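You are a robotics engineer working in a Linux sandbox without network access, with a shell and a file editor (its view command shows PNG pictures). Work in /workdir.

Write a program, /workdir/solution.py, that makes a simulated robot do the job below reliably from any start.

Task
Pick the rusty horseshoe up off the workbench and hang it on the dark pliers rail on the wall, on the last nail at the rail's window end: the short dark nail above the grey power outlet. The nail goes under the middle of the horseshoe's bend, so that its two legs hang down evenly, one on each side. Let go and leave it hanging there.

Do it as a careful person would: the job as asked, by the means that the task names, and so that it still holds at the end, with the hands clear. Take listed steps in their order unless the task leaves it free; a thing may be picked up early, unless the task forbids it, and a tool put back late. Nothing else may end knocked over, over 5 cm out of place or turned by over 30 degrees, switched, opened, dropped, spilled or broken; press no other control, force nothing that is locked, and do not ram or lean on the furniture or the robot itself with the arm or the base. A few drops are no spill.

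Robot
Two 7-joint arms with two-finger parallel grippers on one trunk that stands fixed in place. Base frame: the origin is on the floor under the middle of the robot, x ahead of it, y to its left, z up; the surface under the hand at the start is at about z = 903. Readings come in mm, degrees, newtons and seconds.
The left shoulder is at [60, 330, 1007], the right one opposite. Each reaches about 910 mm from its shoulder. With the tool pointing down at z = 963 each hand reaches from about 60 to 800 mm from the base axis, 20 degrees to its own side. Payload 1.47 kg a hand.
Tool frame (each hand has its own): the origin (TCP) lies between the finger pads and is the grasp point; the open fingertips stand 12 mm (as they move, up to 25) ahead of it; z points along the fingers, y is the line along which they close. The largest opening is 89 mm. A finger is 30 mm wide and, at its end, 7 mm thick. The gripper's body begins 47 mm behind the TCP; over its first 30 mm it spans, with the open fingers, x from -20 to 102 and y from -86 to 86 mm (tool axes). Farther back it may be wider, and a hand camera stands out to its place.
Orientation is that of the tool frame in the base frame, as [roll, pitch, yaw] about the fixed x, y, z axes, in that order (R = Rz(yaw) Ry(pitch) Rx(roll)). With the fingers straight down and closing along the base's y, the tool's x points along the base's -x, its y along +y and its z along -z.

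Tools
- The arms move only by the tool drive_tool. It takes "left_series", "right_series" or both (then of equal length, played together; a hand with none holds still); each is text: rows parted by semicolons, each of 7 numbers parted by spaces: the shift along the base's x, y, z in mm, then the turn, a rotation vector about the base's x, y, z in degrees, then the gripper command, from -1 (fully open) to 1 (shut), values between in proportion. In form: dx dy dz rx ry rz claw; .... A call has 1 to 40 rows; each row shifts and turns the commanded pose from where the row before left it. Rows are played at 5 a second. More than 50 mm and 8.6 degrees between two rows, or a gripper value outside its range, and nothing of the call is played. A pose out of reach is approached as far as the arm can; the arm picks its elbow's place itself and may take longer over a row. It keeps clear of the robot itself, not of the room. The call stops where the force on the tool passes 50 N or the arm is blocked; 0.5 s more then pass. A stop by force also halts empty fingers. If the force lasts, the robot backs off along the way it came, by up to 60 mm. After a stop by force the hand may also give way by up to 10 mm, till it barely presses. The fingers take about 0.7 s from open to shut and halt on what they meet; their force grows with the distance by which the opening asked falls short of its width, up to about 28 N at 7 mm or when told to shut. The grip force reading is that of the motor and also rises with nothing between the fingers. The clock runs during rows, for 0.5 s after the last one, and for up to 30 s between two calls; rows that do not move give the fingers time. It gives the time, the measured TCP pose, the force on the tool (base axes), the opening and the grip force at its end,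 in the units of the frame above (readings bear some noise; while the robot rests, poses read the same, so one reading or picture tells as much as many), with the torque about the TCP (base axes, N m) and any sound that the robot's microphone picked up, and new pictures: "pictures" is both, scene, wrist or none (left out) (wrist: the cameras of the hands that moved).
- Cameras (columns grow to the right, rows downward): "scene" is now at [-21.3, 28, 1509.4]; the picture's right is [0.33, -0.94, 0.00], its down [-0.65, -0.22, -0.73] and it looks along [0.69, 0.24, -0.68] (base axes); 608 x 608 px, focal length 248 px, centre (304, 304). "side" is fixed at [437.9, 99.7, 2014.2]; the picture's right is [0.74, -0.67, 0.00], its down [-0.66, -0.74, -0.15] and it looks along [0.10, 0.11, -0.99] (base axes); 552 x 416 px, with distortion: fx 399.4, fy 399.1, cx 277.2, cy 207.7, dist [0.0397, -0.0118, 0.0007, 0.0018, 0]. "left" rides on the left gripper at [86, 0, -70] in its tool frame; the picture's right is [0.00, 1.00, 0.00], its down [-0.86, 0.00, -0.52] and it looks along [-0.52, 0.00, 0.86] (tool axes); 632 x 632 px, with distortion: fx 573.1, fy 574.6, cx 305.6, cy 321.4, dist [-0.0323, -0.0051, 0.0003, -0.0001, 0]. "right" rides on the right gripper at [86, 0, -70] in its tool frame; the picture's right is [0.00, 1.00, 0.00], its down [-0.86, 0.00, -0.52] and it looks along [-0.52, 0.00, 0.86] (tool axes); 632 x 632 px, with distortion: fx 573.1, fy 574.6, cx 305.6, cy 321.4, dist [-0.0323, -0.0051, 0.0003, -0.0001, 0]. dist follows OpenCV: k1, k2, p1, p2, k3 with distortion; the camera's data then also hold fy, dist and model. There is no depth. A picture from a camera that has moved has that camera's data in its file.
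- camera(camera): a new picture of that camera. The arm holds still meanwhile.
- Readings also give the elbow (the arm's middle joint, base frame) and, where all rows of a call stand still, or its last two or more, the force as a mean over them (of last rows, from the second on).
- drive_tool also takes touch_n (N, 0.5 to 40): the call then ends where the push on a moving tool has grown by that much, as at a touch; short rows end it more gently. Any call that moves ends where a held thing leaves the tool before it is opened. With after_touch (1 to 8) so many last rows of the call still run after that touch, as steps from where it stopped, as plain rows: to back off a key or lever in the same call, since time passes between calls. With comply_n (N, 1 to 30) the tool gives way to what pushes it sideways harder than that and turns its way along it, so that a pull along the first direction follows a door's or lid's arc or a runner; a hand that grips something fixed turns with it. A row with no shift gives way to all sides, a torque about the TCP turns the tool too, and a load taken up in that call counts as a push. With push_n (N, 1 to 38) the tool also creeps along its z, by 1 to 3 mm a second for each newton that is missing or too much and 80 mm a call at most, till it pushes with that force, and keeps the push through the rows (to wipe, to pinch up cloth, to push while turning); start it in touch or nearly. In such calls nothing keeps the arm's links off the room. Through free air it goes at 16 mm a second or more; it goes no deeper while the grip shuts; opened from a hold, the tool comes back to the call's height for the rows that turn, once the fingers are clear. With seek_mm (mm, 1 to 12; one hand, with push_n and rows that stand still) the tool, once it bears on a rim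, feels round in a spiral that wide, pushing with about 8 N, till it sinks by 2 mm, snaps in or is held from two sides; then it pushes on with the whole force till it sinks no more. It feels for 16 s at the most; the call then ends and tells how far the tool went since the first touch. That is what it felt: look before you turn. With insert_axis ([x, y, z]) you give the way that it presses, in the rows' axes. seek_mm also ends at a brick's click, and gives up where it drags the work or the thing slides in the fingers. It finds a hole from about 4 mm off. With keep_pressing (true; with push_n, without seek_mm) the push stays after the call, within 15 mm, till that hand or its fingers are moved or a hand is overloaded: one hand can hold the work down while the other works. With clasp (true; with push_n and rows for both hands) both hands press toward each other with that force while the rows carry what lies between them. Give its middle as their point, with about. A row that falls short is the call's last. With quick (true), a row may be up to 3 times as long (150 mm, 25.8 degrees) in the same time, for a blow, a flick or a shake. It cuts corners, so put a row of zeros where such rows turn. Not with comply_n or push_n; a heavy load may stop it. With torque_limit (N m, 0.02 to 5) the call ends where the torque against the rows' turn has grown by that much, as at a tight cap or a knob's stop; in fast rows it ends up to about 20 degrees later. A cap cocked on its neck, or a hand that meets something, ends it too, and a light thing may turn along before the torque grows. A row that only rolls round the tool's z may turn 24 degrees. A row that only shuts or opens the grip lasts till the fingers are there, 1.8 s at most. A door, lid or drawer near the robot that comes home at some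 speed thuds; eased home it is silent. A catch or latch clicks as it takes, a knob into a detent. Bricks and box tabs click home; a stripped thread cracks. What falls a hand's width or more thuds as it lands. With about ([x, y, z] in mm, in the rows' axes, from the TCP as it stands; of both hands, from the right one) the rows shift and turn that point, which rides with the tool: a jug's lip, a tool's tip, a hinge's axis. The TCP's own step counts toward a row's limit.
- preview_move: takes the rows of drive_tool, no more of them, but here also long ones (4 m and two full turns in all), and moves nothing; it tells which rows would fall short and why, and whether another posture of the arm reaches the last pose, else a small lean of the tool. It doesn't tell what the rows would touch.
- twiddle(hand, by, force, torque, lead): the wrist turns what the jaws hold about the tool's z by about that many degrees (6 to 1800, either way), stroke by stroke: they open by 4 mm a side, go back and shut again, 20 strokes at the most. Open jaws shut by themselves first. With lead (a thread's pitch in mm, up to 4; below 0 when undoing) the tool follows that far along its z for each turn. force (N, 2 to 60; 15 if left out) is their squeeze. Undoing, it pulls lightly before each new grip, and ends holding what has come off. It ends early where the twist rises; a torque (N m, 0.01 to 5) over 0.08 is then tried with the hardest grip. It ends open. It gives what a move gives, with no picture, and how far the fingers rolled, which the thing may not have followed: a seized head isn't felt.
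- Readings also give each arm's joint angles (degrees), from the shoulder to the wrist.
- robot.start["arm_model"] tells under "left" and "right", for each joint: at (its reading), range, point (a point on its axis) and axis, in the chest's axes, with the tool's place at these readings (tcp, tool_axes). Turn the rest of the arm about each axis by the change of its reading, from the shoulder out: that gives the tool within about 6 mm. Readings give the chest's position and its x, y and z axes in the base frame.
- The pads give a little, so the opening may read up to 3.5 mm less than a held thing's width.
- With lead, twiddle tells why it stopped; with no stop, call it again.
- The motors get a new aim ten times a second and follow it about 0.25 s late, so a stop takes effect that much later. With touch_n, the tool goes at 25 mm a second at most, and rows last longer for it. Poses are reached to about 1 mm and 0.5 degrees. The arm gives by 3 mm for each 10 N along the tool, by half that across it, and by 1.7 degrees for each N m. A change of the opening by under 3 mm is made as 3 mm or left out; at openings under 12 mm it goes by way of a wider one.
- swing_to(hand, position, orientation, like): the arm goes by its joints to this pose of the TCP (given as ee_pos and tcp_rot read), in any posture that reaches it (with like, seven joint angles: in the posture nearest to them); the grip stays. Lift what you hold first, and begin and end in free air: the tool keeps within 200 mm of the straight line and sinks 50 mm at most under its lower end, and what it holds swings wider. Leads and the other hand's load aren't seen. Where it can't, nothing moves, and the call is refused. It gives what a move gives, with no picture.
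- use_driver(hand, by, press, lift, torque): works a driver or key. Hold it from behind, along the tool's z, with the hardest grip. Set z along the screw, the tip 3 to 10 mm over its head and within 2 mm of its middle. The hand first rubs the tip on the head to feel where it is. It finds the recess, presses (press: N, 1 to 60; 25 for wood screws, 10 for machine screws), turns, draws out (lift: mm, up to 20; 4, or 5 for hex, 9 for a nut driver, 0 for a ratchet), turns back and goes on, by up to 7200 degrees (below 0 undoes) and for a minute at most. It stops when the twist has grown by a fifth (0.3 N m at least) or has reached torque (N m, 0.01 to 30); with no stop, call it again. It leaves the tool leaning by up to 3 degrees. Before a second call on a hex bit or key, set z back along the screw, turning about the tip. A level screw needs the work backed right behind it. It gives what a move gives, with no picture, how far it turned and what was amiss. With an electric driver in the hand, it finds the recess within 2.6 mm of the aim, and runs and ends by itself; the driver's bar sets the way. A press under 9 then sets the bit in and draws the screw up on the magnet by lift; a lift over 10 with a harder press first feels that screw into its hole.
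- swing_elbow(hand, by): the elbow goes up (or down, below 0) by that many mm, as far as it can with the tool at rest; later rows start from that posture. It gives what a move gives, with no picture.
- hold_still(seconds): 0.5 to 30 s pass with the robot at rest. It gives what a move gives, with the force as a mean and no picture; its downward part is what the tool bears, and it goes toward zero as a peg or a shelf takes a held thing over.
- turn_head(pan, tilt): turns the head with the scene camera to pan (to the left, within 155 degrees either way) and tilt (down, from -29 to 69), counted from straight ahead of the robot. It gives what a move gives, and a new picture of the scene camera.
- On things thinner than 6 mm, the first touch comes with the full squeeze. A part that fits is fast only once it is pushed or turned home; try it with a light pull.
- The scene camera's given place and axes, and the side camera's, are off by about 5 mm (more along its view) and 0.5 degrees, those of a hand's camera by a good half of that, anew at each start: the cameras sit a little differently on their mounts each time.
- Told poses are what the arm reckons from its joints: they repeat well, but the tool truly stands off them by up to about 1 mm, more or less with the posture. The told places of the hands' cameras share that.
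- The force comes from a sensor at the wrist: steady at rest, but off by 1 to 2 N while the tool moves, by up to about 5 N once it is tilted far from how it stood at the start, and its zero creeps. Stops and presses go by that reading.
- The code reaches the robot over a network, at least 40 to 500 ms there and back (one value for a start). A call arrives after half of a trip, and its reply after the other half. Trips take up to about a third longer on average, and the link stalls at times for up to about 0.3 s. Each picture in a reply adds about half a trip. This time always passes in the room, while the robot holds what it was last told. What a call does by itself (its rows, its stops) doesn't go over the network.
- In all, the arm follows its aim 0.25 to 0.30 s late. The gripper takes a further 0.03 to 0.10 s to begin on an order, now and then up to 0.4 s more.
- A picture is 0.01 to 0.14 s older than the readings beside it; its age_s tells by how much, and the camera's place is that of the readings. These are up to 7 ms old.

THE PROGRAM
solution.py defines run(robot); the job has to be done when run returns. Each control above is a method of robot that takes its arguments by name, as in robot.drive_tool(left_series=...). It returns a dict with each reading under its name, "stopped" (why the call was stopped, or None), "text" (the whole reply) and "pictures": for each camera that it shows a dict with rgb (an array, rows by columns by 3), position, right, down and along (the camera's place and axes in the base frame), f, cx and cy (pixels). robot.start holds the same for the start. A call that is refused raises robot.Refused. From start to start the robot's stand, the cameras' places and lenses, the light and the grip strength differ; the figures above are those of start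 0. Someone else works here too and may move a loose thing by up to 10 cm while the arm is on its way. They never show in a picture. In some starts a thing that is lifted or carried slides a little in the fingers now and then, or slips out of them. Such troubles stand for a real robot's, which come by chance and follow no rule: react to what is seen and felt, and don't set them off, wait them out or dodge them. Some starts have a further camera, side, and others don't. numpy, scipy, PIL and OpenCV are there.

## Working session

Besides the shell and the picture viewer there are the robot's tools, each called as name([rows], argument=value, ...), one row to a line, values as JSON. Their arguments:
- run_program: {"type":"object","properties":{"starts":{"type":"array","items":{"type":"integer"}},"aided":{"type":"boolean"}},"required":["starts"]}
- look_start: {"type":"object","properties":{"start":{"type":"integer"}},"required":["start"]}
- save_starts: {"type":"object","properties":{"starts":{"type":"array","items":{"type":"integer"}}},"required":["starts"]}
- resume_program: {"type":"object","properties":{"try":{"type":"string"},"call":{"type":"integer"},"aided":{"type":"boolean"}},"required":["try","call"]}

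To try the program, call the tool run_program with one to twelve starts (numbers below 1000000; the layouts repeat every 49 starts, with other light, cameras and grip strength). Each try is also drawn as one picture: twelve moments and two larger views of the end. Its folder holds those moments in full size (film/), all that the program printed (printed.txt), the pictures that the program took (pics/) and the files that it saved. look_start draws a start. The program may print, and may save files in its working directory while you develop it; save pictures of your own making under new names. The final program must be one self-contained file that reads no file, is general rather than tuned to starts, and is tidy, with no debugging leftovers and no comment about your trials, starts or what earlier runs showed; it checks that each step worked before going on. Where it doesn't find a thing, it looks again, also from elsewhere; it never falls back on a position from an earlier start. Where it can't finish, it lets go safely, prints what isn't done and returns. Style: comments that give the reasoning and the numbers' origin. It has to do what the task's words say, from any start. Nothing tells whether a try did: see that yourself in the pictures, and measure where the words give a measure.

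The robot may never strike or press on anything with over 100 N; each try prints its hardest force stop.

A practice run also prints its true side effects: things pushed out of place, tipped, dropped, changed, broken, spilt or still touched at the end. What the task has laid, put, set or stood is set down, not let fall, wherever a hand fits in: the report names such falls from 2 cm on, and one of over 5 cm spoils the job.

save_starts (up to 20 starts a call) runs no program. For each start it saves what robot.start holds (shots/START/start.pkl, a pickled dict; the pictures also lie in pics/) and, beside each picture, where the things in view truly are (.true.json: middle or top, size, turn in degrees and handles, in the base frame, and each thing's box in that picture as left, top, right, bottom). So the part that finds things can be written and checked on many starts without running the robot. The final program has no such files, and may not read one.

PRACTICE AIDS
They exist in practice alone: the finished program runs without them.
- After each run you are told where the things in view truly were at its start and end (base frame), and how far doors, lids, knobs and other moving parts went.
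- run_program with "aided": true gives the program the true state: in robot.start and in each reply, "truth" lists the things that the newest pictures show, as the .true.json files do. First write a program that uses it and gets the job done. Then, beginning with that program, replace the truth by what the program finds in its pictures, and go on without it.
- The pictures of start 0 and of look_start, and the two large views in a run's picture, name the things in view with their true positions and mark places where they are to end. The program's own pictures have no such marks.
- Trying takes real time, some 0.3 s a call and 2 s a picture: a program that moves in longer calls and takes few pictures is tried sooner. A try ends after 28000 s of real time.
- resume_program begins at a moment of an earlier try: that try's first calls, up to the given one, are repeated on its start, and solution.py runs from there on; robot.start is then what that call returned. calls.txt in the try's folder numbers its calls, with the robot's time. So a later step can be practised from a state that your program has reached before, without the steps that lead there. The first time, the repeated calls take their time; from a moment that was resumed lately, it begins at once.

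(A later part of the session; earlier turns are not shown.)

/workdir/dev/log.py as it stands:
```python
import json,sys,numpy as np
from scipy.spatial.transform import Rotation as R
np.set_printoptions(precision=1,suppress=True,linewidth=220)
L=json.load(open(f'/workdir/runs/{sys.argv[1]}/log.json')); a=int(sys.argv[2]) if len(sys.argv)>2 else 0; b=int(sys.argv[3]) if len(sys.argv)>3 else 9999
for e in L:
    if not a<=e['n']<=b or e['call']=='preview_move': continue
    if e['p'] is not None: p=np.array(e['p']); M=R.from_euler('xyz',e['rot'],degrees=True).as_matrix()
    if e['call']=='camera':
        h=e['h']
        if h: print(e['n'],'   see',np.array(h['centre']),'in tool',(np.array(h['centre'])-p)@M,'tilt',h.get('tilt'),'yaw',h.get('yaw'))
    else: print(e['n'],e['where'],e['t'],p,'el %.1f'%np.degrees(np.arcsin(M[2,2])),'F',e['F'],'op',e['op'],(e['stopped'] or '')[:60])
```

run_program(starts=[18,19,20,21,22,23,24,25], aided=true)

```text
start 18: the program ran to its end; ended at 91 s after 52 calls; force stops 0; side effects: none; picture: runs/029_start18/film.png
truly, at the start (base frame, mm): horseshoe middle [365.0, 198.0, 907.0], turned -90.0 degrees; pincers nail top [884.0, 250.0, 1215.0], turned -90.0 degrees; jar lid middle [558.0, -91.0, 999.0], turned -90.0 degrees; rivet box middle [344.0, 33.0, 922.0], turned -94.0 degrees; flashlight button middle [534.0, 105.0, 953.0], slid to -0.0 (shut 0.0, open 3.0); jar middle [558.0, -91.0, 953.0], turned -90.0 degrees; jar lid middle [638.0, -16.0, 974.0], turned -90.0 degrees; flashlight middle [526.0, 72.0, 927.0], turned -104.0 degrees; jar middle [638.0, -16.0, 940.0], turned -90.0 degrees; rubber glove middle [382.0, 400.0, 915.0]
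truly, at the end (base frame, mm): horseshoe middle [881.0, 250.0, 1171.0], turned 3.0 degrees; pincers nail top [884.0, 250.0, 1215.0], turned -90.0 degrees; flashlight middle [526.0, 72.0, 927.0], turned -104.0 degrees; jar lid middle [638.0, -16.0, 974.0], turned -90.0 degrees; rubber glove middle [602.0, 429.0, 916.0]; work lamp middle [912.0, 165.0, 1209.0], turned -90.0 degrees; rubber glove middle [382.0, 400.0, 915.0]; combination pliers middle [890.0, 407.0, 1175.0], turned 77.0 degrees; jar middle [638.0, -16.0, 940.0], turned -90.0 degrees; jar lid middle [558.0, -91.0, 999.0], turned -90.0 degrees; purple pliers jaw middle [890.0, 427.0, 1170.0], turned to 0.0 degrees (shut 0.0, open 28.0); wooden dowel middle [688.0, 446.0, 909.0], turned -94.0 degrees; rivet box middle [344.0, 33.0, 922.0], turned -94.0 degrees; soccer ball middle [825.0, 461.0, 1001.0], turned -70.0 degrees; started nail middle [556.0, -350.0, 969.0], slid to 0.0 (shut 0.0, open 22.0); jar middle [558.0, -91.0, 953.0], turned -90.0 degrees
truly, parts that move: flashlight button slides from 0 (shut) to 3 (open) mm: -0 at the start, -0 to -0 on the way, -0 at the end; purple pliers jaw turns from 0 (shut) to 28 (open) degrees: 0 at the start, 0 to 0 on the way, 0 at the end; third grey pliers jaw turns from 0 (shut) to 28 (open) degrees: 0 at the start, 0 to 0 on the way, 0 at the end; second red pliers jaw turns from 0 (shut) to 28 (open) degrees: 0.2 at the start, 0.2 to 0.2 on the way, 0.2 at the end; started nail slides from 0 (shut) to 22 (open) mm: 0 at the start, 0 to 0 on the way, 0 at the end
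   [15] nail [ 872.5  250.  1214.4] q [  7.  -2.   5. 135.  17. -44. -42.]
   [23] shoe at [364.9 197.5 908.7] yaw -90 tilt 2 grip hang
   [34] hold ok op 20.0 d 0.3 t 0  err [ 0.9 -0.5 -0.3]
   [36] hold ok op 20.0 d 0.4 t 0  err [ 1.2  0.  -0.3]
   [39] hold ok op 20.0 d 0.4 t 1 [ 0.1  0.4 -1. ] err [ 0.8 -0.7  0.6]
   [49] hangs [ 0.1  0.5 -8.9] -0.4
The horseshoe hangs evenly on the nail.

start 19: the program ran to its end; ended at 86 s after 52 calls; force stops 0; side effects: none; picture: runs/029_start19/film.png
truly, at the start (base frame, mm): horseshoe middle [365.0, 99.0, 907.0], turned -90.0 degrees; pincers nail top [884.0, 150.0, 1215.0], turned -90.0 degrees; rivet box middle [344.0, -67.0, 922.0], turned -94.0 degrees; jar lid middle [558.0, -191.0, 999.0], turned -90.0 degrees; rubber glove middle [382.0, 300.0, 915.0]; flashlight button middle [534.0, 6.0, 953.0], slid to -0.0 (shut 0.0, open 3.0); flashlight middle [526.0, -28.0, 927.0], turned -104.0 degrees
truly, at the end (base frame, mm): horseshoe middle [879.0, 150.0, 1171.0], turned -56.0 degrees; pincers nail top [884.0, 150.0, 1215.0], turned -90.0 degrees; flashlight button middle [534.0, 6.0, 953.0], slid to -0.0 (shut 0.0, open 3.0); flashlight middle [526.0, -28.0, 927.0], turned -104.0 degrees; rubber glove middle [602.0, 329.0, 916.0]; rubber glove middle [382.0, 300.0, 915.0]; combination pliers middle [889.0, 307.0, 1175.0], turned 77.0 degrees; wooden dowel middle [688.0, 346.0, 909.0], turned -94.0 degrees; jar lid middle [638.0, -116.0, 974.0], turned -90.0 degrees; purple pliers jaw middle [889.0, 327.0, 1170.0], turned to 0.0 degrees (shut 0.0, open 28.0); work lamp middle [912.0, 65.0, 1209.0], turned -90.0 degrees; soccer ball middle [825.0, 361.0, 1001.0], turned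 -70.0 degrees; jar middle [638.0, -116.0, 940.0], turned -90.0 degrees; jar lid middle [558.0, -191.0, 999.0], turned -90.0 degrees; slip-joint pliers middle [889.0, 392.0, 1173.0], turned 77.0 degrees; rivet box middle [344.0, -67.0, 922.0], turned -94.0 degrees
truly, parts that move: flashlight button slides from 0 (shut) to 3 (open) mm: -0 at the start, -0 to -0 on the way, -0 at the end; purple pliers jaw turns from 0 (shut) to 28 (open) degrees: 0 at the start, 0 to 0 on the way, 0 at the end; third grey pliers jaw turns from 0 (shut) to 28 (open) degrees: 0 at the start, 0 to 0 on the way, 0 at the end
   [14] nail [ 871.2  149.2 1214.8] q [ 45.   4. -18. 126.  39. -47. -58.]
   [22] shoe at [364.2  98.3 908.7] yaw -90 tilt 1 grip hang
   [33] hold ok op 20.2 d 0.4 t 0  err [ 1.5 -0.6  0.3]
   [35] hold ok op 20.2 d 7.4 t 1  err [ 0.3  1.2 -0.7]
   [38] hold ok op 20.2 d 7.4 t 1 [-0.2  0.2  0.2] err [ 1.   1.1 -1. ]
   [49] hangs [ 0.8  0.7 -6.1] 0.9
The horseshoe hangs evenly on the nail.

start 20: the program ran to its end; ended at 94 s after 52 calls; force stops 0; side effects: none; picture: runs/029_start20/film.png
truly, at the start (base frame, mm): horseshoe middle [365.0, 148.0, 907.0], turned -90.0 degrees; pincers nail top [884.0, 200.0, 1215.0], turned -90.0 degrees; jar lid middle [558.0, -141.0, 999.0], turned -90.0 degrees; rivet box middle [344.0, -17.0, 922.0], turned -94.0 degrees; flashlight button middle [534.0, 55.0, 953.0], slid to -0.0 (shut 0.0, open 3.0); jar middle [558.0, -141.0, 953.0], turned -90.0 degrees; rubber glove middle [382.0, 350.0, 915.0]; flashlight middle [526.0, 22.0, 927.0], turned -104.0 degrees; jar lid middle [638.0, -66.0, 974.0], turned -90.0 degrees; jar middle [638.0, -66.0, 940.0], turned -90.0 degrees
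truly, at the end (base frame, mm): horseshoe middle [880.0, 200.0, 1171.0], turned -24.0 degrees; pincers nail top [884.0, 200.0, 1215.0], turned -90.0 degrees; flashlight button middle [534.0, 55.0, 953.0], slid to -0.0 (shut 0.0, open 3.0); flashlight middle [526.0, 22.0, 927.0], turned -104.0 degrees; rubber glove middle [602.0, 379.0, 916.0]; rubber glove middle [382.0, 350.0, 915.0]; jar lid middle [638.0, -66.0, 974.0], turned -90.0 degrees; combination pliers middle [890.0, 357.0, 1175.0], turned 77.0 degrees; work lamp middle [912.0, 115.0, 1209.0], turned -90.0 degrees; wooden dowel middle [688.0, 396.0, 909.0], turned -94.0 degrees; purple pliers jaw middle [890.0, 377.0, 1170.0], turned to 0.0 degrees (shut 0.0, open 28.0); jar middle [638.0, -66.0, 940.0], turned -90.0 degrees; jar lid middle [558.0, -141.0, 999.0], turned -90.0 degrees; soccer ball middle [825.0, 411.0, 1001.0], turned -70.0 degrees; rivet box middle [344.0, -17.0, 922.0], turned -94.0 degrees; slip-joint pliers middle [890.0, 442.0, 1173.0], turned 77.0 degrees
truly, parts that move: flashlight button slides from 0 (shut) to 3 (open) mm: -0 at the start, -0 to -0 on the way, -0 at the end; started nail slides from 0 (shut) to 22 (open) mm: 0 at the start, 0 to 0 on the way, 0 at the end; purple pliers jaw turns from 0 (shut) to 28 (open) degrees: 0 at the start, 0 to 0 on the way, 0 at the end; third grey pliers jaw turns from 0 (shut) to 28 (open) degrees: 0 at the start, 0 to 0 on the way, 0 at the end; second red pliers jaw turns from 0 (shut) to 28 (open) degrees: 0.2 at the start, 0.2 to 0.2 on the way, 0.2 at the end
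   [15] nail [ 872.2  200.8 1216.4] q [ 26.  -1.  -7. 132.  27. -45. -50.]
   [23] shoe at [368.7 147.8 908.5] yaw -90 tilt 1 grip hang
   [34] hold ok op 20.1 d 0.2 t 0  err [ 2.2 -1.2  0.4]
   [36] hold ok op 20.1 d 0.2 t 0  err [ 2.5 -1.1  0.4]
   [39] hold ok op 20.1 d 0.1 t 0 [ 0.2 -0.7  0. ] err [ 1.8 -1.1 -0.3]
   [49] hangs [ 1.1 -0.3 -8.1] 0.4
The horseshoe hangs evenly on the nail.

start 21: the program ran to its end; ended at 95 s after 52 calls; force stops 0; side effects: none; picture: runs/029_start21/film.png
truly, at the start (base frame, mm): horseshoe middle [365.0, 198.0, 907.0], turned -90.0 degrees; pincers nail top [884.0, 250.0, 1215.0], turned -90.0 degrees; rivet box middle [344.0, 33.0, 922.0], turned -94.0 degrees; jar lid middle [558.0, -91.0, 999.0], turned -90.0 degrees; flashlight button middle [534.0, 105.0, 953.0], slid to -0.0 (shut 0.0, open 3.0); rubber glove middle [382.0, 400.0, 915.0]; flashlight middle [526.0, 72.0, 927.0], turned -104.0 degrees; jar middle [558.0, -91.0, 953.0], turned -90.0 degrees; jar lid middle [638.0, -16.0, 974.0], turned -90.0 degrees
truly, at the end (base frame, mm): horseshoe middle [882.0, 250.0, 1171.0], turned -141.0 degrees; pincers nail top [884.0, 250.0, 1215.0], turned -90.0 degrees; flashlight button middle [534.0, 105.0, 953.0], slid to -0.0 (shut 0.0, open 3.0); flashlight middle [526.0, 72.0, 927.0], turned -104.0 degrees; jar lid middle [638.0, -16.0, 974.0], turned -90.0 degrees; rubber glove middle [602.0, 429.0, 916.0]; work lamp middle [912.0, 165.0, 1209.0], turned -90.0 degrees; rubber glove middle [382.0, 400.0, 915.0]; combination pliers middle [890.0, 407.0, 1175.0], turned 77.0 degrees; jar middle [638.0, -16.0, 940.0], turned -90.0 degrees; jar lid middle [558.0, -91.0, 999.0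], turned -90.0 degrees; purple pliers jaw middle [890.0, 427.0, 1170.0], turned to 0.0 degrees (shut 0.0, open 28.0); wooden dowel middle [688.0, 446.0, 909.0], turned -94.0 degrees; rivet box middle [344.0, 33.0, 922.0], turned -94.0 degrees; soccer ball middle [825.0, 461.0, 1001.0], turned -70.0 degrees; started nail middle [556.0, -350.0, 969.0], slid to 0.0 (shut 0.0, open 22.0)
truly, parts that move: flashlight button slides from 0 (shut) to 3 (open) mm: -0 at the start, -0 to -0 on the way, -0 at the end; purple pliers jaw turns from 0 (shut) to 28 (open) degrees: 0 at the start, 0 to 0 on the way, 0 at the end; third grey pliers jaw turns from 0 (shut) to 28 (open) degrees: 0 at the start, 0 to 0 on the way, 0 at the end; second red pliers jaw turns from 0 (shut) to 28 (open) degrees: 0.2 at the start, 0.2 to 0.2 on the way, 0.2 at the end; started nail slides from 0 (shut) to 22 (open) mm: 0 at the start, 0 to 0 on the way, 0 at the end
   [15] nail [ 872.   252.4 1215.8] q [ 15.  -1.  -6. 135.  12. -45. -39.]
   [23] shoe at [365.8 194.4 908.6] yaw -90 tilt 0 grip hang
   [34] hold ok op 20.0 d -0.7 t 1  err [-0.8 -1.3  1. ]
   [36] hold ok op 20.0 d 0.1 t 0  err [ 3.1 -2.9  0.1]
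   [39] hold ok op 20.0 d 0.1 t 0 [ 0.3  0.9 -0.4] err [ 3.9 -1.7 -0.2]
   [49] hangs [-0.   0.1 -9.4] -0.1
The horseshoe hangs evenly on the nail.

start 22: the program ran to its end; ended at 106 s after 51 calls; force stops 0; side effects: none; picture: runs/029_start22/film.png
truly, at the start (base frame, mm): horseshoe middle [365.0, 98.0, 907.0], turned -90.0 degrees; pincers nail top [884.0, 150.0, 1215.0], turned -90.0 degrees; rivet box middle [344.0, -67.0, 922.0], turned -94.0 degrees; jar lid middle [558.0, -191.0, 999.0], turned -90.0 degrees; flashlight button middle [534.0, 5.0, 953.0], slid to -0.0 (shut 0.0, open 3.0); rubber glove middle [382.0, 300.0, 915.0]; flashlight middle [526.0, -28.0, 927.0], turned -104.0 degrees; jar middle [558.0, -191.0, 953.0], turned -90.0 degrees
truly, at the end (base frame, mm): horseshoe middle [878.0, 150.0, 1171.0], turned -7.0 degrees; pincers nail top [884.0, 150.0, 1215.0], turned -90.0 degrees; flashlight button middle [534.0, 5.0, 953.0], slid to -0.0 (shut 0.0, open 3.0); flashlight middle [526.0, -28.0, 927.0], turned -104.0 degrees; rubber glove middle [602.0, 329.0, 916.0]; rubber glove middle [382.0, 300.0, 915.0]; combination pliers middle [890.0, 307.0, 1175.0], turned 77.0 degrees; wooden dowel middle [688.0, 346.0, 909.0], turned -94.0 degrees; jar lid middle [638.0, -116.0, 974.0], turned -90.0 degrees; purple pliers jaw middle [890.0, 327.0, 1170.0], turned to 0.0 degrees (shut 0.0, open 28.0); work lamp middle [912.0, 65.0, 1209.0], turned -90.0 degrees; jar lid middle [558.0, -191.0, 999.0], turned -90.0 degrees; soccer ball middle [825.0, 361.0, 1001.0], turned -70.0 degrees; jar middle [638.0, -116.0, 940.0], turned -90.0 degrees; slip-joint pliers middle [890.0, 392.0, 1173.0], turned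 77.0 degrees; rivet box middle [344.0, -67.0, 922.0], turned -94.0 degrees
truly, parts that move: flashlight button slides from 0 (shut) to 3 (open) mm: -0 at the start, -0 to -0 on the way, -0 at the end; started nail slides from 0 (shut) to 22 (open) mm: 0 at the start, 0 to 0 on the way, 0 at the end; purple pliers jaw turns from 0 (shut) to 28 (open) degrees: 0 at the start, 0 to 0 on the way, 0 at the end; third grey pliers jaw turns from 0 (shut) to 28 (open) degrees: 0 at the start, 0 to 0 on the way, 0 at the end; second red pliers jaw turns from 0 (shut) to 28 (open) degrees: 0.2 at the start, 0.2 to 0.2 on the way, 0.2 at the end
   [13] nail [ 871.5  150.3 1215.2] q [ 74.   4. -46. 128.  38. -47. -55.]
   [22] shoe at [364.6  96.7 908.7] yaw -90 tilt 0 grip hang
   [33] hold ok op 20.0 d -0.1 t 1  err [ 1.1 -0.6  0.2]
   [35] hold ok op 20.0 d -0.2 t 0  err [ 1.1  0.  -0.3]
   [38] hold ok op 20.0 d -0.1 t 0 [-0.2 -0.3  0.3] err [ 1.  -0.   0.5]
   [48] hangs [ 0.   0.2 -6.9] -0.5
The horseshoe hangs evenly on the nail.

start 23: the program ran to its end; ended at 440 s after 228 calls; force stops 0; side effects: flashlight tipped; flashlight was pushed out of place; picture: runs/029_start23/film.png
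truly, at the start (base frame, mm): horseshoe middle [365.0, 148.0, 907.0], turned -90.0 degrees; pincers nail top [884.0, 200.0, 1215.0], turned -90.0 degrees; rivet box middle [344.0, -17.0, 922.0], turned -94.0 degrees; jar lid middle [558.0, -141.0, 999.0], turned -90.0 degrees; rubber glove middle [382.0, 350.0, 915.0]; flashlight button middle [534.0, 55.0, 953.0], slid to -0.0 (shut 0.0, open 3.0); jar middle [558.0, -141.0, 953.0], turned -90.0 degrees; flashlight middle [526.0, 22.0, 927.0], turned -104.0 degrees; jar lid middle [638.0, -66.0, 974.0], turned -90.0 degrees
truly, at the end (base frame, mm): horseshoe middle [880.0, 199.0, 1171.0], turned 97.0 degrees; pincers nail top [884.0, 200.0, 1215.0], turned -90.0 degrees; flashlight middle [582.0, 5.0, 928.0], turned -110.0 degrees; rubber glove middle [602.0, 379.0, 916.0]; rubber glove middle [382.0, 350.0, 915.0]; jar lid middle [638.0, -66.0, 974.0], turned -90.0 degrees; combination pliers middle [890.0, 357.0, 1175.0], turned 77.0 degrees; work lamp middle [912.0, 115.0, 1209.0], turned -90.0 degrees; wooden dowel middle [688.0, 396.0, 909.0], turned -94.0 degrees; purple pliers jaw middle [890.0, 377.0, 1170.0], turned to 0.0 degrees (shut 0.0, open 28.0); jar middle [638.0, -66.0, 940.0], turned -90.0 degrees; jar lid middle [560.0, -143.0, 999.0], turned -94.0 degrees; soccer ball middle [825.0, 411.0, 1001.0], turned -70.0 degrees; rivet box middle [344.0, -17.0, 922.0], turned -94.0 degrees; slip-joint pliers middle [890.0, 442.0, 1173.0], turned 77.0 degrees; started nail middle [556.0, -400.0, 969.0], slid to 0.0 (shut 0.0, open 22.0)
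truly, parts that move: flashlight button slides from 0 (shut) to 3 (open) mm: -0 at the start, -0 to -0 on the way, -0 at the end; started nail slides from 0 (shut) to 22 (open) mm: 0 at the start, 0 to 0 on the way, 0 at the end; purple pliers jaw turns from 0 (shut) to 28 (open) degrees: 0 at the start, 0 to 0 on the way, 0 at the end; third grey pliers jaw turns from 0 (shut) to 28 (open) degrees: 0 at the start, 0 to 0 on the way, 0 at the end; second red pliers jaw turns from 0 (shut) to 28 (open) degrees: 0.2 at the start, 0.2 to 0.2 on the way, 0.2 at the end
   [15] nail [ 872.   199.8 1215.2] q [ 28.  -1.  -8. 133.  28. -46. -51.]
   [23] shoe at [365.7 145.5 908.7] yaw -90 tilt 1 grip hang
   [34] hold ok op 20.0 d -2.9 t 3  err [ 1.8 -0.7 -0.9]
   [35] hold BAD op 15.6 d 72.5 t 0  err 
Setback: the shoe wasn't felt and seen to rest on the nail.
   [55] shoe at [428.8 144.4 907.9] yaw -27 tilt 1 grip hang
Setback: stopped in row 4 (left hand): the held thing left the tool; the commanded pose is now the measured one.
   [77] shoe at [429.8 145.9 908.5] yaw -27 tilt 1 grip hang
   [88] hold BAD op 20.0 d -3.4 t 4  err [ 1.3  0.5 -0.4]
Setback: the shoe has slid too far in the fingers to be carried.
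   [107] shoe at [422.1 146.8 908.7] yaw -31 tilt 1 grip hang
Setback: stopped in row 5 (left hand): the held thing left the tool; the commanded pose is now the measured one.
   [129] shoe at [425.5 151.3 908.5] yaw -30 tilt 1 grip hang
Setback: stopped in row 4 (left hand): the held thing left the tool; the commanded pose is now the measured one.
   [151] shoe at [426.2 153.6 908.6] yaw -30 tilt 1 grip hang
Setback: stopped in row 8 (left hand): the held thing left the tool; the commanded pose is now the measured one.
   [173] shoe at [490.5 168.8 908.1] yaw -25 tilt 0 grip 1
Setback: stopped in row 6 (left hand): the held thing left the tool; the commanded pose is now the measured one.
   [199] shoe at [434.5 150.2 907.9] yaw -169 tilt 0 grip hang
   [210] hold ok op 20.0 d 0.0 t 0  err [ 0.9 -1.1 -0.7]
   [212] hold ok op 20.0 d -0.0 t 0  err [ 1.6  1.3 -0.5]
   [215] hold ok op 20.0 d 0.2 t 1 [0.2 0.6 0.5] err [1.8 1.6 0.2]
   [225] hangs [ 0.7  0.5 -7.6] -1.3
The horseshoe hangs evenly on the nail.

start 24: the program ran to its end; ended at 100 s after 53 calls; force stops 0; side effects: none; picture: runs/029_start24/film.png
truly, at the start (base frame, mm): horseshoe middle [365.0, 198.0, 907.0], turned -90.0 degrees; pincers nail top [884.0, 250.0, 1215.0], turned -90.0 degrees; jar lid middle [558.0, -91.0, 999.0], turned -90.0 degrees; rivet box middle [344.0, 33.0, 922.0], turned -94.0 degrees; jar middle [558.0, -91.0, 953.0], turned -90.0 degrees; flashlight button middle [534.0, 105.0, 953.0], slid to -0.0 (shut 0.0, open 3.0); jar lid middle [638.0, -16.0, 974.0], turned -90.0 degrees; flashlight middle [526.0, 72.0, 927.0], turned -104.0 degrees; rubber glove middle [382.0, 400.0, 915.0]; jar middle [638.0, -16.0, 940.0], turned -90.0 degrees
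truly, at the end (base frame, mm): horseshoe middle [880.0, 250.0, 1171.0], turned 19.0 degrees; pincers nail top [884.0, 250.0, 1215.0], turned -90.0 degrees; flashlight button middle [534.0, 105.0, 953.0], slid to -0.0 (shut 0.0, open 3.0); flashlight middle [526.0, 72.0, 927.0], turned -104.0 degrees; jar lid middle [638.0, -16.0, 974.0], turned -90.0 degrees; rubber glove middle [602.0, 429.0, 916.0]; work lamp middle [912.0, 165.0, 1209.0], turned -90.0 degrees; rubber glove middle [382.0, 400.0, 915.0]; combination pliers middle [890.0, 407.0, 1175.0], turned 77.0 degrees; jar middle [638.0, -16.0, 940.0], turned -90.0 degrees; jar lid middle [558.0, -91.0, 999.0], turned -90.0 degrees; purple pliers jaw middle [890.0, 427.0, 1170.0], turned to 0.0 degrees (shut 0.0, open 28.0); wooden dowel middle [688.0, 446.0, 909.0], turned -94.0 degrees; rivet box middle [344.0, 33.0, 922.0], turned -94.0 degrees; soccer ball middle [825.0, 461.0, 1001.0], turned -70.0 degrees; started nail middle [556.0, -350.0, 969.0], slid to 0.0 (shut 0.0, open 22.0)
truly, parts that move: flashlight button slides from 0 (shut) to 3 (open) mm: -0 at the start, -0 to -0 on the way, -0 at the end; started nail slides from 0 (shut) to 22 (open) mm: 0 at the start, 0 to 0 on the way, 0 at the end; purple pliers jaw turns from 0 (shut) to 28 (open) degrees: 0 at the start, 0 to 0 on the way, 0 at the end; third grey pliers jaw turns from 0 (shut) to 28 (open) degrees: 0 at the start, 0 to 0 on the way, 0 at the end; second red pliers jaw turns from 0 (shut) to 28 (open) degrees: 0.2 at the start, 0.2 to 0.2 on the way, 0.2 at the end
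   [16] nail [ 873.3  251.  1214.1] q [ 16.  -3.  -7. 136.  14. -44. -41.]
   [24] shoe at [364.2 198.3 907.9] yaw -90 tilt 1 grip hang
   [35] hold ok op 20.0 d -0.0 t 1  err [ 1.5 -0.6 -0.1]
   [37] hold ok op 20.0 d -0.2 t 0  err [ 0.8 -0.4  0.3]
   [40] hold ok op 20.0 d -0.2 t 0 [0.4 0.1 0.3] err [ 0.3 -0.5 -0.4]
   [50] hangs [-0.   0.1 -8.4] -0.5
The horseshoe hangs evenly on the nail.

start 25: the program ran to its end; ended at 94 s after 53 calls; force stops 0; side effects: none; picture: runs/029_start25/film.png
truly, at the start (base frame, mm): horseshoe middle [365.0, 98.0, 907.0], turned -90.0 degrees; pincers nail top [884.0, 150.0, 1215.0], turned -90.0 degrees; rivet box middle [344.0, -67.0, 922.0], turned -94.0 degrees; rubber glove middle [382.0, 300.0, 915.0]; jar lid middle [558.0, -191.0, 999.0], turned -90.0 degrees; flashlight button middle [534.0, 5.0, 953.0], slid to -0.0 (shut 0.0, open 3.0); flashlight middle [526.0, -28.0, 927.0], turned -104.0 degrees; jar middle [558.0, -191.0, 953.0], turned -90.0 degrees
truly, at the end (base frame, mm): horseshoe middle [880.0, 150.0, 1171.0], turned 7.0 degrees; pincers nail top [884.0, 150.0, 1215.0], turned -90.0 degrees; flashlight button middle [534.0, 5.0, 953.0], slid to -0.0 (shut 0.0, open 3.0); flashlight middle [526.0, -28.0, 927.0], turned -104.0 degrees; rubber glove middle [602.0, 329.0, 916.0]; rubber glove middle [382.0, 300.0, 915.0]; combination pliers middle [890.0, 307.0, 1175.0], turned 77.0 degrees; wooden dowel middle [688.0, 346.0, 909.0], turned -94.0 degrees; jar lid middle [638.0, -116.0, 974.0], turned -90.0 degrees; purple pliers jaw middle [890.0, 327.0, 1170.0], turned to 0.0 degrees (shut 0.0, open 28.0); work lamp middle [912.0, 65.0, 1209.0], turned -90.0 degrees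; jar lid middle [558.0, -191.0, 999.0], turned -90.0 degrees; soccer ball middle [825.0, 361.0, 1001.0], turned -70.0 degrees; jar middle [638.0, -116.0, 940.0], turned -90.0 degrees; slip-joint pliers middle [890.0, 392.0, 1173.0], turned 77.0 degrees; rivet box middle [344.0, -67.0, 922.0], turned -94.0 degrees
truly, parts that move: flashlight button slides from 0 (shut) to 3 (open) mm: -0 at the start, -0 to -0 on the way, -0 at the end; purple pliers jaw turns from 0 (shut) to 28 (open) degrees: 0 at the start, 0 to 0 on the way, 0 at the end; third grey pliers jaw turns from 0 (shut) to 28 (open) degrees: 0 at the start, 0 to 0 on the way, 0 at the end; second red pliers jaw turns from 0 (shut) to 28 (open) degrees: 0.2 at the start, 0.2 to 0.2 on the way, 0.2 at the end
   [15] nail [ 872.5  149.7 1214.8] q [ 43.   3. -15. 128.  39. -47. -58.]
   [23] shoe at [365.5  96.8 908. ] yaw -91 tilt 1 grip hang
   [34] hold ok op 20.1 d 0.2 t 0  err [ 1.6  0.1 -0.5]
   [36] hold ok op 20.1 d 0.2 t 0  err [ 1.4  0.  -0.2]
   [39] hold ok op 20.1 d 0.0 t 0 [ 0.3  0.  -0.2] err [ 1.  -0.2  0.2]
   [50] hangs [ 0.   0.1 -8.8] -0.0
The horseshoe hangs evenly on the nail.
```

```bash
cd /workdir && python3 dev/log.py 029_start23 28 205 | cut -c1-190
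```

```text
28 take_from_bench 51.3 [420.4 158.5 968.1] el -89.8 F [-0.1, 0.0, 0.1] op 36.1 
29    see [365. 148. 907.] in tool [ 7.9 55.7 61.2] tilt 0 yaw -90.0
30 close_on<take_from_bench 56.5 [420.8 158.6 927.8] el -89.3 F [-0.1, 0.2, 0.4] op 36.1 stopped in row 17 (left hand): the force on the tool changed
31 close_on<take_from_bench 58.5 [420.7 158.6 929. ] el -89.3 F [0.1, -0.2, 2.6] op 20.0 
32    see [365. 149. 907.] in tool [ 6.8 56.2 21.9] tilt 0 yaw -90.0
33 stand_up 63.1 [ 420.5  158.5 1137.7] el 6.9 F [0.1, 0.0, -2.7] op 20.0 
34    see [ 436.  116. 1095.] in tool [ 6.6 55.8 26.7] tilt 98 yaw -115.0
35 carry_to_nail 69.0 [ 828.8  255.6 1171.4] el 7.2 F [-0.1, 0.2, -2.5] op 15.6 
36 hang 72.4 [ 798.8  256.1 1168.4] el 6.9 F [0.6, 0.2, -2.6] op 15.2 
37 withdraw 74.0 [ 798.9  256.3 1168.6] el 6.9 F [0.5, 0.1, -2.5] op 15.2 
38 lay_down<withdraw 76.7 [ 556.7  280.5 1168.9] el 6.9 F [0.3, 0.2, -2.7] op 15.2 
40 lay_down<withdraw 81.6 [ 434.9  184.4 1052.5] el -51.6 F [0.2, -0.1, -2.8] op 12.3 
41 lay_down<withdraw 83.3 [ 434.6  184.8 1041.4] el -51.7 F [0.1, 0.1, -2.8] op 12.3 
42 lay_down<withdraw 90.5 [435.2 184.2 959.9] el -51.7 F [0.2, 0.2, -2.9] op 12.3 stopped in row 32 (left hand): the force on the tool changed
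43 let_go<lay_down 92.5 [435.  184.2 960. ] el -51.7 F [0.2, 0.3, 0.2] op 34.3 
44 let_go<lay_down 99.2 [ 442.9  198.1 1040.4] el -89.9 F [0.0, 0.2, -0.1] op 34.3 
45 withdraw 101.0 [ 442.4  197.4 1070. ] el -89.9 F [0.2, 0.2, 0.0] op 34.3 
46 withdraw 103.0 [ 442.3  198.1 1162.9] el -89.9 F [0.1, 0.1, -0.1] op 34.3 
47 withdraw 105.0 [ 442.3  198.2 1162.9] el -89.9 F [-0.1, 0.0, 0.0] op 88.4 
48 travel<search_bench 107.2 [ 377.5  133.2 1169.2] el -58.9 F [0.2, 0.2, 0.2] op 88.4 
49    see [427. 146. 907.] in tool [-105.1  -36.5  242.9] tilt 0 yaw -27.0
50 search_bench 110.9 [ 473.3  181.9 1168.7] el -59.1 F [-0.1, 0.1, 0.3] op 88.4 
51    see [427. 146. 907.] in tool [-156.1   52.1  211.7] tilt 0 yaw -27.0
52 search_bench 113.1 [ 448.   132.4 1167.9] el -59.1 F [0.1, 0.3, 0.0] op 88.4 
53    see [427. 146. 907.] in tool [-155.3   -3.5  211.1] tilt 0 yaw -27.0
54 search_bench 115.4 [ 398.9  157.1 1169.2] el -59.0 F [0.2, 0.0, 0.3] op 88.4 
55    see [427. 146. 907.] in tool [-109.2   -3.1  240.2] tilt 0 yaw -27.0
57 take_from_bench 120.8 [ 442.1  198.7 1039.4] el -89.6 F [0.0, -0.2, 0.2] op 88.4 
58    see [427. 146. 907.] in tool [  7.5  53.5 132.7] tilt 0 yaw -27.0
59 take_from_bench 123.4 [ 442.1  199.2 1039.2] el -89.5 F [0.1, 0.1, 0.1] op 36.3 
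60 take_from_bench 125.1 [442.9 200.2 968.3] el -89.0 F [0.2, -0.1, 0.2] op 36.3 
61    see [427. 146. 907.] in tool [ 7.7 54.8 62.3] tilt 0 yaw -27.0
62 close_on<take_from_bench 130.0 [442.9 200.1 928.3] el -89.2 F [0.1, 0.2, 0.4] op 36.3 stopped in row 16 (left hand): the force on the tool changed
63 close_on<take_from_bench 132.0 [443.  200.4 929.3] el -89.1 F [2.2, 0.2, 0.7] op 20.0 
64    see [427. 147. 907.] in tool [ 6.8 55.2 22.7] tilt 0 yaw -27.0
65 stand_up 134.2 [ 443.2  200.1 1004.8] el -74.2 F [-0.3, 0.3, 0.0] op 0.0 stopped in row 4 (left hand): the held thing left the tool; 
66 withdraw 135.8 [ 443.4  199.8 1004.9] el -74.4 F [0.0, 0.3, 0.0] op 0.0 
67 withdraw 137.9 [ 435.9  202.3 1033.7] el -74.3 F [0.2, 0.2, -0.4] op 0.0 
68 withdraw 140.0 [ 435.5  202.7 1162.7] el -74.4 F [0.2, 0.3, -0.3] op 0.0 
69 withdraw 142.1 [ 435.6  202.8 1163.2] el -74.4 F [0.1, 0.3, -0.2] op 88.9 
70 travel<search_bench 143.8 [ 401.4  161.2 1169.2] el -59.0 F [0.2, 0.4, -0.2] op 88.9 
71    see [428. 148. 907.] in tool [-109.6   -0.6  240. ] tilt 0 yaw -27.0
72 search_bench 147.3 [ 474.6  184.9 1168.8] el -59.1 F [0.1, 0.0, -0.2] op 88.9 
73    see [428. 148. 907.] in tool [-155.9   54.3  211.7] tilt 0 yaw -27.0
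74 search_bench 149.5 [ 450.1  135.6 1168.5] el -59.0 F [0.1, 0.2, -0.2] op 88.9 
75    see [428. 148. 907.] in tool [-156.4   -0.4  211.1] tilt 0 yaw -27.0
76 search_bench 151.8 [ 400.5  159.9 1168.2] el -58.9 F [0.1, 0.1, -0.1] op 88.9 
77    see [428. 148. 907.] in tool [-109.3   -0.9  239.1] tilt 0 yaw -27.0
79 take_from_bench 157.4 [ 442.4  202.4 1039.2] el -88.6 F [0.1, 0.3, 0.2] op 88.9 
80    see [428. 148. 907.] in tool [  6.8  53.6 133.1] tilt 0 yaw -27.0
81 take_from_bench 159.9 [ 442.1  202.7 1038.9] el -88.6 F [0.2, 0.3, -0.1] op 35.6 
82 take_from_bench 161.6 [443.6 201.8 968.5] el -89.2 F [0.2, 0.3, 0.0] op 35.6 
83    see [428. 148. 907.] in tool [ 7.6 54.7 62.2] tilt 0 yaw -27.0
84 close_on<take_from_bench 166.9 [443.5 202.3 928.6] el -89.3 F [-0.1, 0.5, 0.6] op 35.6 stopped in row 17 (left hand): the force on the tool changed
85 close_on<take_from_bench 168.6 [443.7 202.6 929. ] el -89.3 F [-4.1, 2.5, 4.4] op 20.0 
86    see [428. 149. 907.] in tool [ 7.6 55.1 22.6] tilt 0 yaw -27.0
87 stand_up 173.2 [ 444.1  201.8 1137.1] el 7.1 F [0.0, 0.2, -2.8] op 20.0 
88    see [ 453.  141. 1141.] in tool [ 6.4 54.7 27.6] tilt 94 yaw -131.0
89 withdraw 176.7 [ 444.1  201.9 1137.5] el 7.0 F [0.0, 0.2, -2.8] op 20.0 
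90 lay_down<withdraw 178.2 [ 444.1  201.9 1137.5] el 7.0 F [0.1, 0.3, -3.0] op 20.0 
92 lay_down<withdraw 182.7 [ 442.9  198.6 1038.7] el -89.4 F [-0.1, 0.1, -2.8] op 20.0 
93 lay_down<withdraw 185.8 [442.9 198.2 953.2] el -89.8 F [0.0, 0.4, -3.1] op 20.0 
94 lay_down<withdraw 187.9 [442.8 199.  944.2] el -89.8 F [0.2, 0.5, -3.1] op 20.0 stopped in row 6 (left hand): the force on the tool changed 
95 let_go<lay_down 189.6 [442.7 197.8 944. ] el -89.7 F [0.1, 0.3, -0.2] op 33.7 
96 let_go<lay_down 192.5 [ 442.6  197.6 1019.8] el -89.7 F [0.1, 0.3, -0.4] op 33.7 
97 withdraw 194.6 [ 442.4  198.2 1049. ] el -89.7 F [-0.1, 0.3, -0.2] op 33.7 
98 withdraw 196.6 [ 442.7  198.8 1162.7] el -89.7 F [0.1, 0.5, -0.2] op 33.7 
99 withdraw 198.5 [ 442.6  198.6 1162.7] el -89.7 F [0.0, 0.4, -0.2] op 88.9 
100 travel<search_bench 200.6 [ 390.3  162.3 1169.2] el -58.7 F [0.4, 0.4, 0.0] op 88.9 
101    see [420. 149. 907.] in tool [-108.4   -0.5  240.9] tilt 0 yaw -31.0
102 search_bench 204.1 [ 467.5  183.7 1168.9] el -58.9 F [0.1, 0.2, -0.2] op 88.9 
103    see [420. 149. 907.] in tool [-158.4   53.   210.1] tilt 0 yaw -31.0
104 search_bench 206.3 [ 441.8  134.4 1168.4] el -58.8 F [0.0, 0.4, -0.1] op 88.9 
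105    see [420. 149. 907.] in tool [-157.7   -2.6  210.1] tilt 0 yaw -31.0
106 search_bench 208.5 [ 392.9  159.6 1168.6] el -58.7 F [0.4, 0.5, -0.3] op 88.9 
107    see [420. 149. 907.] in tool [-111.1   -1.8  238.6] tilt 0 yaw -31.0
109 take_from_bench 214.0 [ 437.9  198.5 1041.4] el -89.1 F [0.7, 0.1, -0.3] op 88.9 
110    see [420. 149. 907.] in tool [  5.4  53.6 133.9] tilt 0 yaw -31.0
111 take_from_bench 216.6 [ 437.6  198.4 1041.3] el -89.1 F [0.4, 0.4, 0.0] op 36.1 
112 take_from_bench 218.3 [439.3 200.2 968.7] el -89.4 F [0.3, 0.3, -0.1] op 36.1 
113    see [420. 149. 907.] in tool [ 6.1 53.9 62.1] tilt 0 yaw -31.0
114 close_on<take_from_bench 223.4 [439.5 200.8 928.1] el -89.5 F [-0.2, 0.4, 2.3] op 36.1 
115 close_on<take_from_bench 225.3 [440.4 201.2 929.3] el -89.5 F [-1.6, 3.0, 6.3] op 20.0 
116    see [420. 149. 907.] in tool [ 6.  55.7 22.5] tilt 0 yaw -31.0
117 stand_up 227.6 [ 439.2  200.3 1014.1] el -70.1 F [0.1, 0.1, -0.2] op 0.0 stopped in row 5 (left hand): the held thing left the tool; 
118 withdraw 229.1 [ 439.4  200.7 1014.1] el -70.2 F [0.3, 0.2, -0.2] op 0.0 
119 withdraw 231.2 [ 430.   203.7 1042.5] el -70.2 F [0.1, 0.3, -0.3] op 0.0 
120 withdraw 233.3 [ 430.   204.1 1163.5] el -70.2 F [0.3, 0.4, -0.2] op 0.0 
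121 withdraw 235.4 [ 430.1  204.  1163.1] el -70.2 F [0.2, 0.4, -0.2] op 88.9 
122 travel<search_bench 237.1 [ 394.6  161.8 1169. ] el -58.9 F [0.1, 0.3, 0.1] op 88.9 
123    see [424. 154. 907.] in tool [-109.8   -5.4  239.7] tilt 0 yaw -30.0
124 search_bench 240.8 [ 470.9  190.3 1168.8] el -58.7 F [0.2, 0.3, -0.1] op 88.9 
125    see [424. 154. 907.] in tool [-158.3   52.9  210.3] tilt 0 yaw -30.0
126 search_bench 243.1 [ 445.5  140.8 1168.4] el -58.6 F [0.3, 0.4, -0.1] op 88.9 
127    see [424. 154. 907.] in tool [-157.6   -2.4  210. ] tilt 0 yaw -30.0
128 search_bench 245.4 [ 396.2  165.1 1168.3] el -58.6 F [0.3, 0.4, -0.1] op 88.9 
129    see [424. 154. 907.] in tool [-110.7   -2.7  238.6] tilt 0 yaw -30.0
131 take_from_bench 250.8 [ 440.7  205.2 1040.4] el -89.1 F [0.2, 0.3, 0.2] op 88.9 
132    see [424. 154. 907.] in tool [  6.7  53.4 133.4] tilt 0 yaw -30.0
133 take_from_bench 253.4 [ 440.5  205.2 1040.5] el -89.1 F [0.1, 0.3, -0.1] op 35.6 
134 take_from_bench 255.1 [441.7 206.1 968.5] el -89.4 F [0.0, 0.3, -0.3] op 35.6 
135    see [424. 154. 907.] in tool [ 7.9 54.  61.9] tilt 0 yaw -30.0
136 close_on<take_from_bench 260.3 [442.5 206.7 928. ] el -89.4 F [0.4, 0.4, 0.2] op 35.6 stopped in row 17 (left hand): the force on the tool changed
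137 close_on<take_from_bench 262.0 [442.8 206.5 929.1] el -89.3 F [0.5, 0.0, 2.4] op 20.0 
138    see [424. 154. 907.] in tool [ 7.3 55.2 22.2] tilt 0 yaw -30.0
139 stand_up 264.3 [ 442.2  207.1 1004.9] el -74.2 F [0.0, 0.6, -0.4] op 0.0 stopped in row 4 (left hand): the held thing left the tool; 
140 withdraw 265.8 [ 442.2  207.  1004.9] el -74.2 F [0.3, 0.4, -0.2] op 0.0 
141 withdraw 268.0 [ 434.2  209.4 1033.9] el -74.2 F [0.1, 0.5, -0.4] op 0.0 
142 withdraw 270.1 [ 433.9  209.9 1162.9] el -74.2 F [0.3, 0.3, -0.3] op 0.0 
143 withdraw 272.3 [ 433.9  209.7 1162.6] el -74.2 F [0.2, 0.4, -0.3] op 88.9 
144 travel<search_bench 274.0 [ 396.   168.5 1168.1] el -58.6 F [0.4, 0.5, -0.3] op 88.9 
145    see [424. 156. 907.] in tool [-109.9   -1.1  238.8] tilt 0 yaw -30.0
146 search_bench 277.6 [ 470.2  193.  1168.5] el -58.9 F [0.2, 0.4, -0.1] op 88.9 
147    see [424. 156. 907.] in tool [-157.1   53.   210.7] tilt 0 yaw -30.0
148 search_bench 279.9 [ 446.6  143.2 1168.5] el -58.8 F [0.1, 0.6, -0.1] op 88.9 
149    see [424. 156. 907.] in tool [-157.6   -1.8  210.3] tilt 0 yaw -30.0
150 search_bench 282.2 [ 397.1  167.2 1168.1] el -58.7 F [0.4, 0.3, -0.1] op 88.9 
151    see [424. 156. 907.] in tool [-110.8   -1.9  238.2] tilt 0 yaw -30.0
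153 take_from_bench 287.6 [ 441.3  207.9 1039.9] el -89.0 F [0.0, 0.3, -0.1] op 88.9 
154    see [424. 156. 907.] in tool [  6.9  53.7 133.1] tilt 0 yaw -30.0
155 take_from_bench 290.1 [ 441.1  208.1 1039.9] el -88.9 F [0.1, 0.5, -0.1] op 36.1 
156 take_from_bench 291.8 [443.3 208.7 967.7] el -89.2 F [0.4, 0.4, -0.2] op 36.1 
157    see [424. 156. 907.] in tool [ 7.5 54.8 61.4] tilt 0 yaw -30.0
158 close_on<take_from_bench 297.1 [444.  208.7 928.1] el -89.4 F [0.3, 0.2, 0.6] op 36.1 stopped in row 17 (left hand): the force on the tool changed
159 close_on<take_from_bench 299.0 [444.1 209.1 928.9] el -89.4 F [0.7, 2.6, 2.4] op 20.0 
160    see [425. 157. 907.] in tool [ 7.4 54.9 22.2] tilt 0 yaw -31.0
161 stand_up 302.1 [ 443.2  208.7 1072.9] el -44.3 F [0.2, 0.4, -0.1] op 0.0 stopped in row 8 (left hand): the held thing left the tool; 
162 withdraw 303.6 [ 443.4  208.5 1073. ] el -44.4 F [0.2, 0.2, -0.1] op 0.0 
163 withdraw 305.7 [ 422.6  215.1 1093.8] el -44.3 F [0.2, 0.3, -0.1] op 0.0 
164 withdraw 307.5 [ 422.7  214.9 1162.6] el -44.3 F [0.4, 0.5, -0.1] op 0.0 
165 withdraw 309.7 [ 422.7  214.9 1162.5] el -44.3 F [0.2, 0.3, -0.1] op 88.9 
166 travel<search_bench 311.4 [ 406.9  167.  1168.3] el -58.9 F [0.2, 0.6, -0.2] op 88.9 
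167    see [488. 171. 907.] in tool [-73.8 -36.7 260.9] tilt 0 yaw -25.0
168 search_bench 315.7 [ 530.8  211.8 1168.4] el -59.1 F [0.1, 0.3, -0.1] op 88.9 
169    see [488. 171. 907.] in tool [-156.4   52.5  211.2] tilt 0 yaw -25.0
170 search_bench 318.0 [ 511.4  160.6 1168.5] el -59.0 F [0.4, 0.7, -0.1] op 88.9 
171    see [488. 171. 907.] in tool [-156.6   -2.3  211. ] tilt 0 yaw -25.0
172 search_bench 320.2 [ 459.3  179.7 1168.1] el -58.9 F [0.3, 0.5, -0.1] op 88.9 
173    see [488. 171. 907.] in tool [-109.2   -2.7  239. ] tilt 0 yaw -25.0
175 take_from_bench 327.9 [ 541.1  165.2 1039.3] el -89.5 F [0.3, 0.7, -0.1] op 88.9 
176    see [488. 171. 907.] in tool [  3.3 -53.2 132.3] tilt 0 yaw -25.0
177 take_from_bench 330.6 [ 541.   165.1 1039.3] el -89.5 F [0.2, 0.5, -0.3] op 35.6 
178 take_from_bench 332.3 [540.1 167.2 969.6] el -89.7 F [0.3, 0.3, -0.2] op 35.6 
179    see [488. 171. 907.] in tool [  2.3 -52.5  62.3] tilt 0 yaw -25.0
180 close_on<take_from_bench 337.5 [540.7 168.2 928.1] el -89.7 F [0.2, 0.6, 0.1] op 35.6 stopped in row 17 (left hand): the force on the tool changed
181 close_on<take_from_bench 339.3 [540.5 168.  928.8] el -89.7 F [-0.4, 0.8, 2.3] op 20.0 
182    see [488. 171. 907.] in tool [  1.9 -52.7  21.5] tilt 0 yaw -24.0
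183 withdraw 341.5 [540.5 168.  928.8] el -89.7 F [-0.5, 0.8, 2.3] op 20.0 
184 lay_down<withdraw 343.3 [ 533.4  170.4 1037.2] el -89.5 F [0.4, 0.7, -3.4] op 20.0 
186 lay_down<withdraw 348.9 [ 382.2  118.8 1038.1] el -90.0 F [0.3, 0.6, -3.2] op 20.0 
187 lay_down<withdraw 350.8 [ 382.6  118.7 1000.3] el -89.6 F [0.1, 0.5, -0.2] op 0.0 stopped in row 6 (left hand): the held thing left the tool; 
188 withdraw 352.3 [ 382.6  118.8 1000.5] el -89.7 F [0.3, 0.4, -0.1] op 0.0 
189 withdraw 354.4 [ 382.4  118.6 1029.9] el -89.7 F [0.3, 0.3, -0.4] op 0.0 
190 withdraw 356.6 [ 382.6  118.4 1163.3] el -89.7 F [0.3, 0.4, -0.4] op 0.0 
191 withdraw 358.7 [ 382.6  118.6 1162.9] el -89.7 F [0.3, 0.3, -0.3] op 88.9 
192 travel<search_bench 361.2 [ 392.3  163.2 1168.2] el -58.8 F [0.3, 0.2, -0.3] op 88.9 
193    see [435. 152. 907.] in tool [-98.4  -9.2 245.8] tilt 0 yaw -169.0
194 search_bench 365.2 [ 478.   189.1 1168.7] el -59.0 F [0.0, 0.2, -0.1] op 88.9 
195    see [435. 152. 907.] in tool [-154.1   52.5  212.7] tilt 0 yaw -169.0
196 search_bench 367.5 [ 453.8  139.3 1168.8] el -59.0 F [0.4, 0.6, -0.2] op 88.9 
197    see [435. 152. 907.] in tool [-154.1   -2.8  212.8] tilt 0 yaw -169.0
198 search_bench 369.9 [ 404.7  163.5 1168.7] el -58.8 F [0.5, 0.2, 0.2] op 88.9 
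199    see [435. 152. 907.] in tool [-108.    -2.8  240.6] tilt 0 yaw -169.0
201 take_from_bench 378.2 [ 454.6   98.5 1039.1] el -89.6 F [0.4, 0.4, 0.0] op 88.9 
202    see [435. 152. 907.] in tool [  7.5  57.1 131.9] tilt 0 yaw -169.0
203 take_from_bench 380.8 [ 454.5   98.8 1039.1] el -89.6 F [0.2, 0.1, 0.0] op 35.6 
204 take_from_bench 382.6 [455.2  99.9 968.3] el -89.7 F [0.2, 0.2, 0.1] op 35.6 
205    see [435. 152. 907.] in tool [ 7.5 55.2 61.5] tilt 0 yaw -169.0
```

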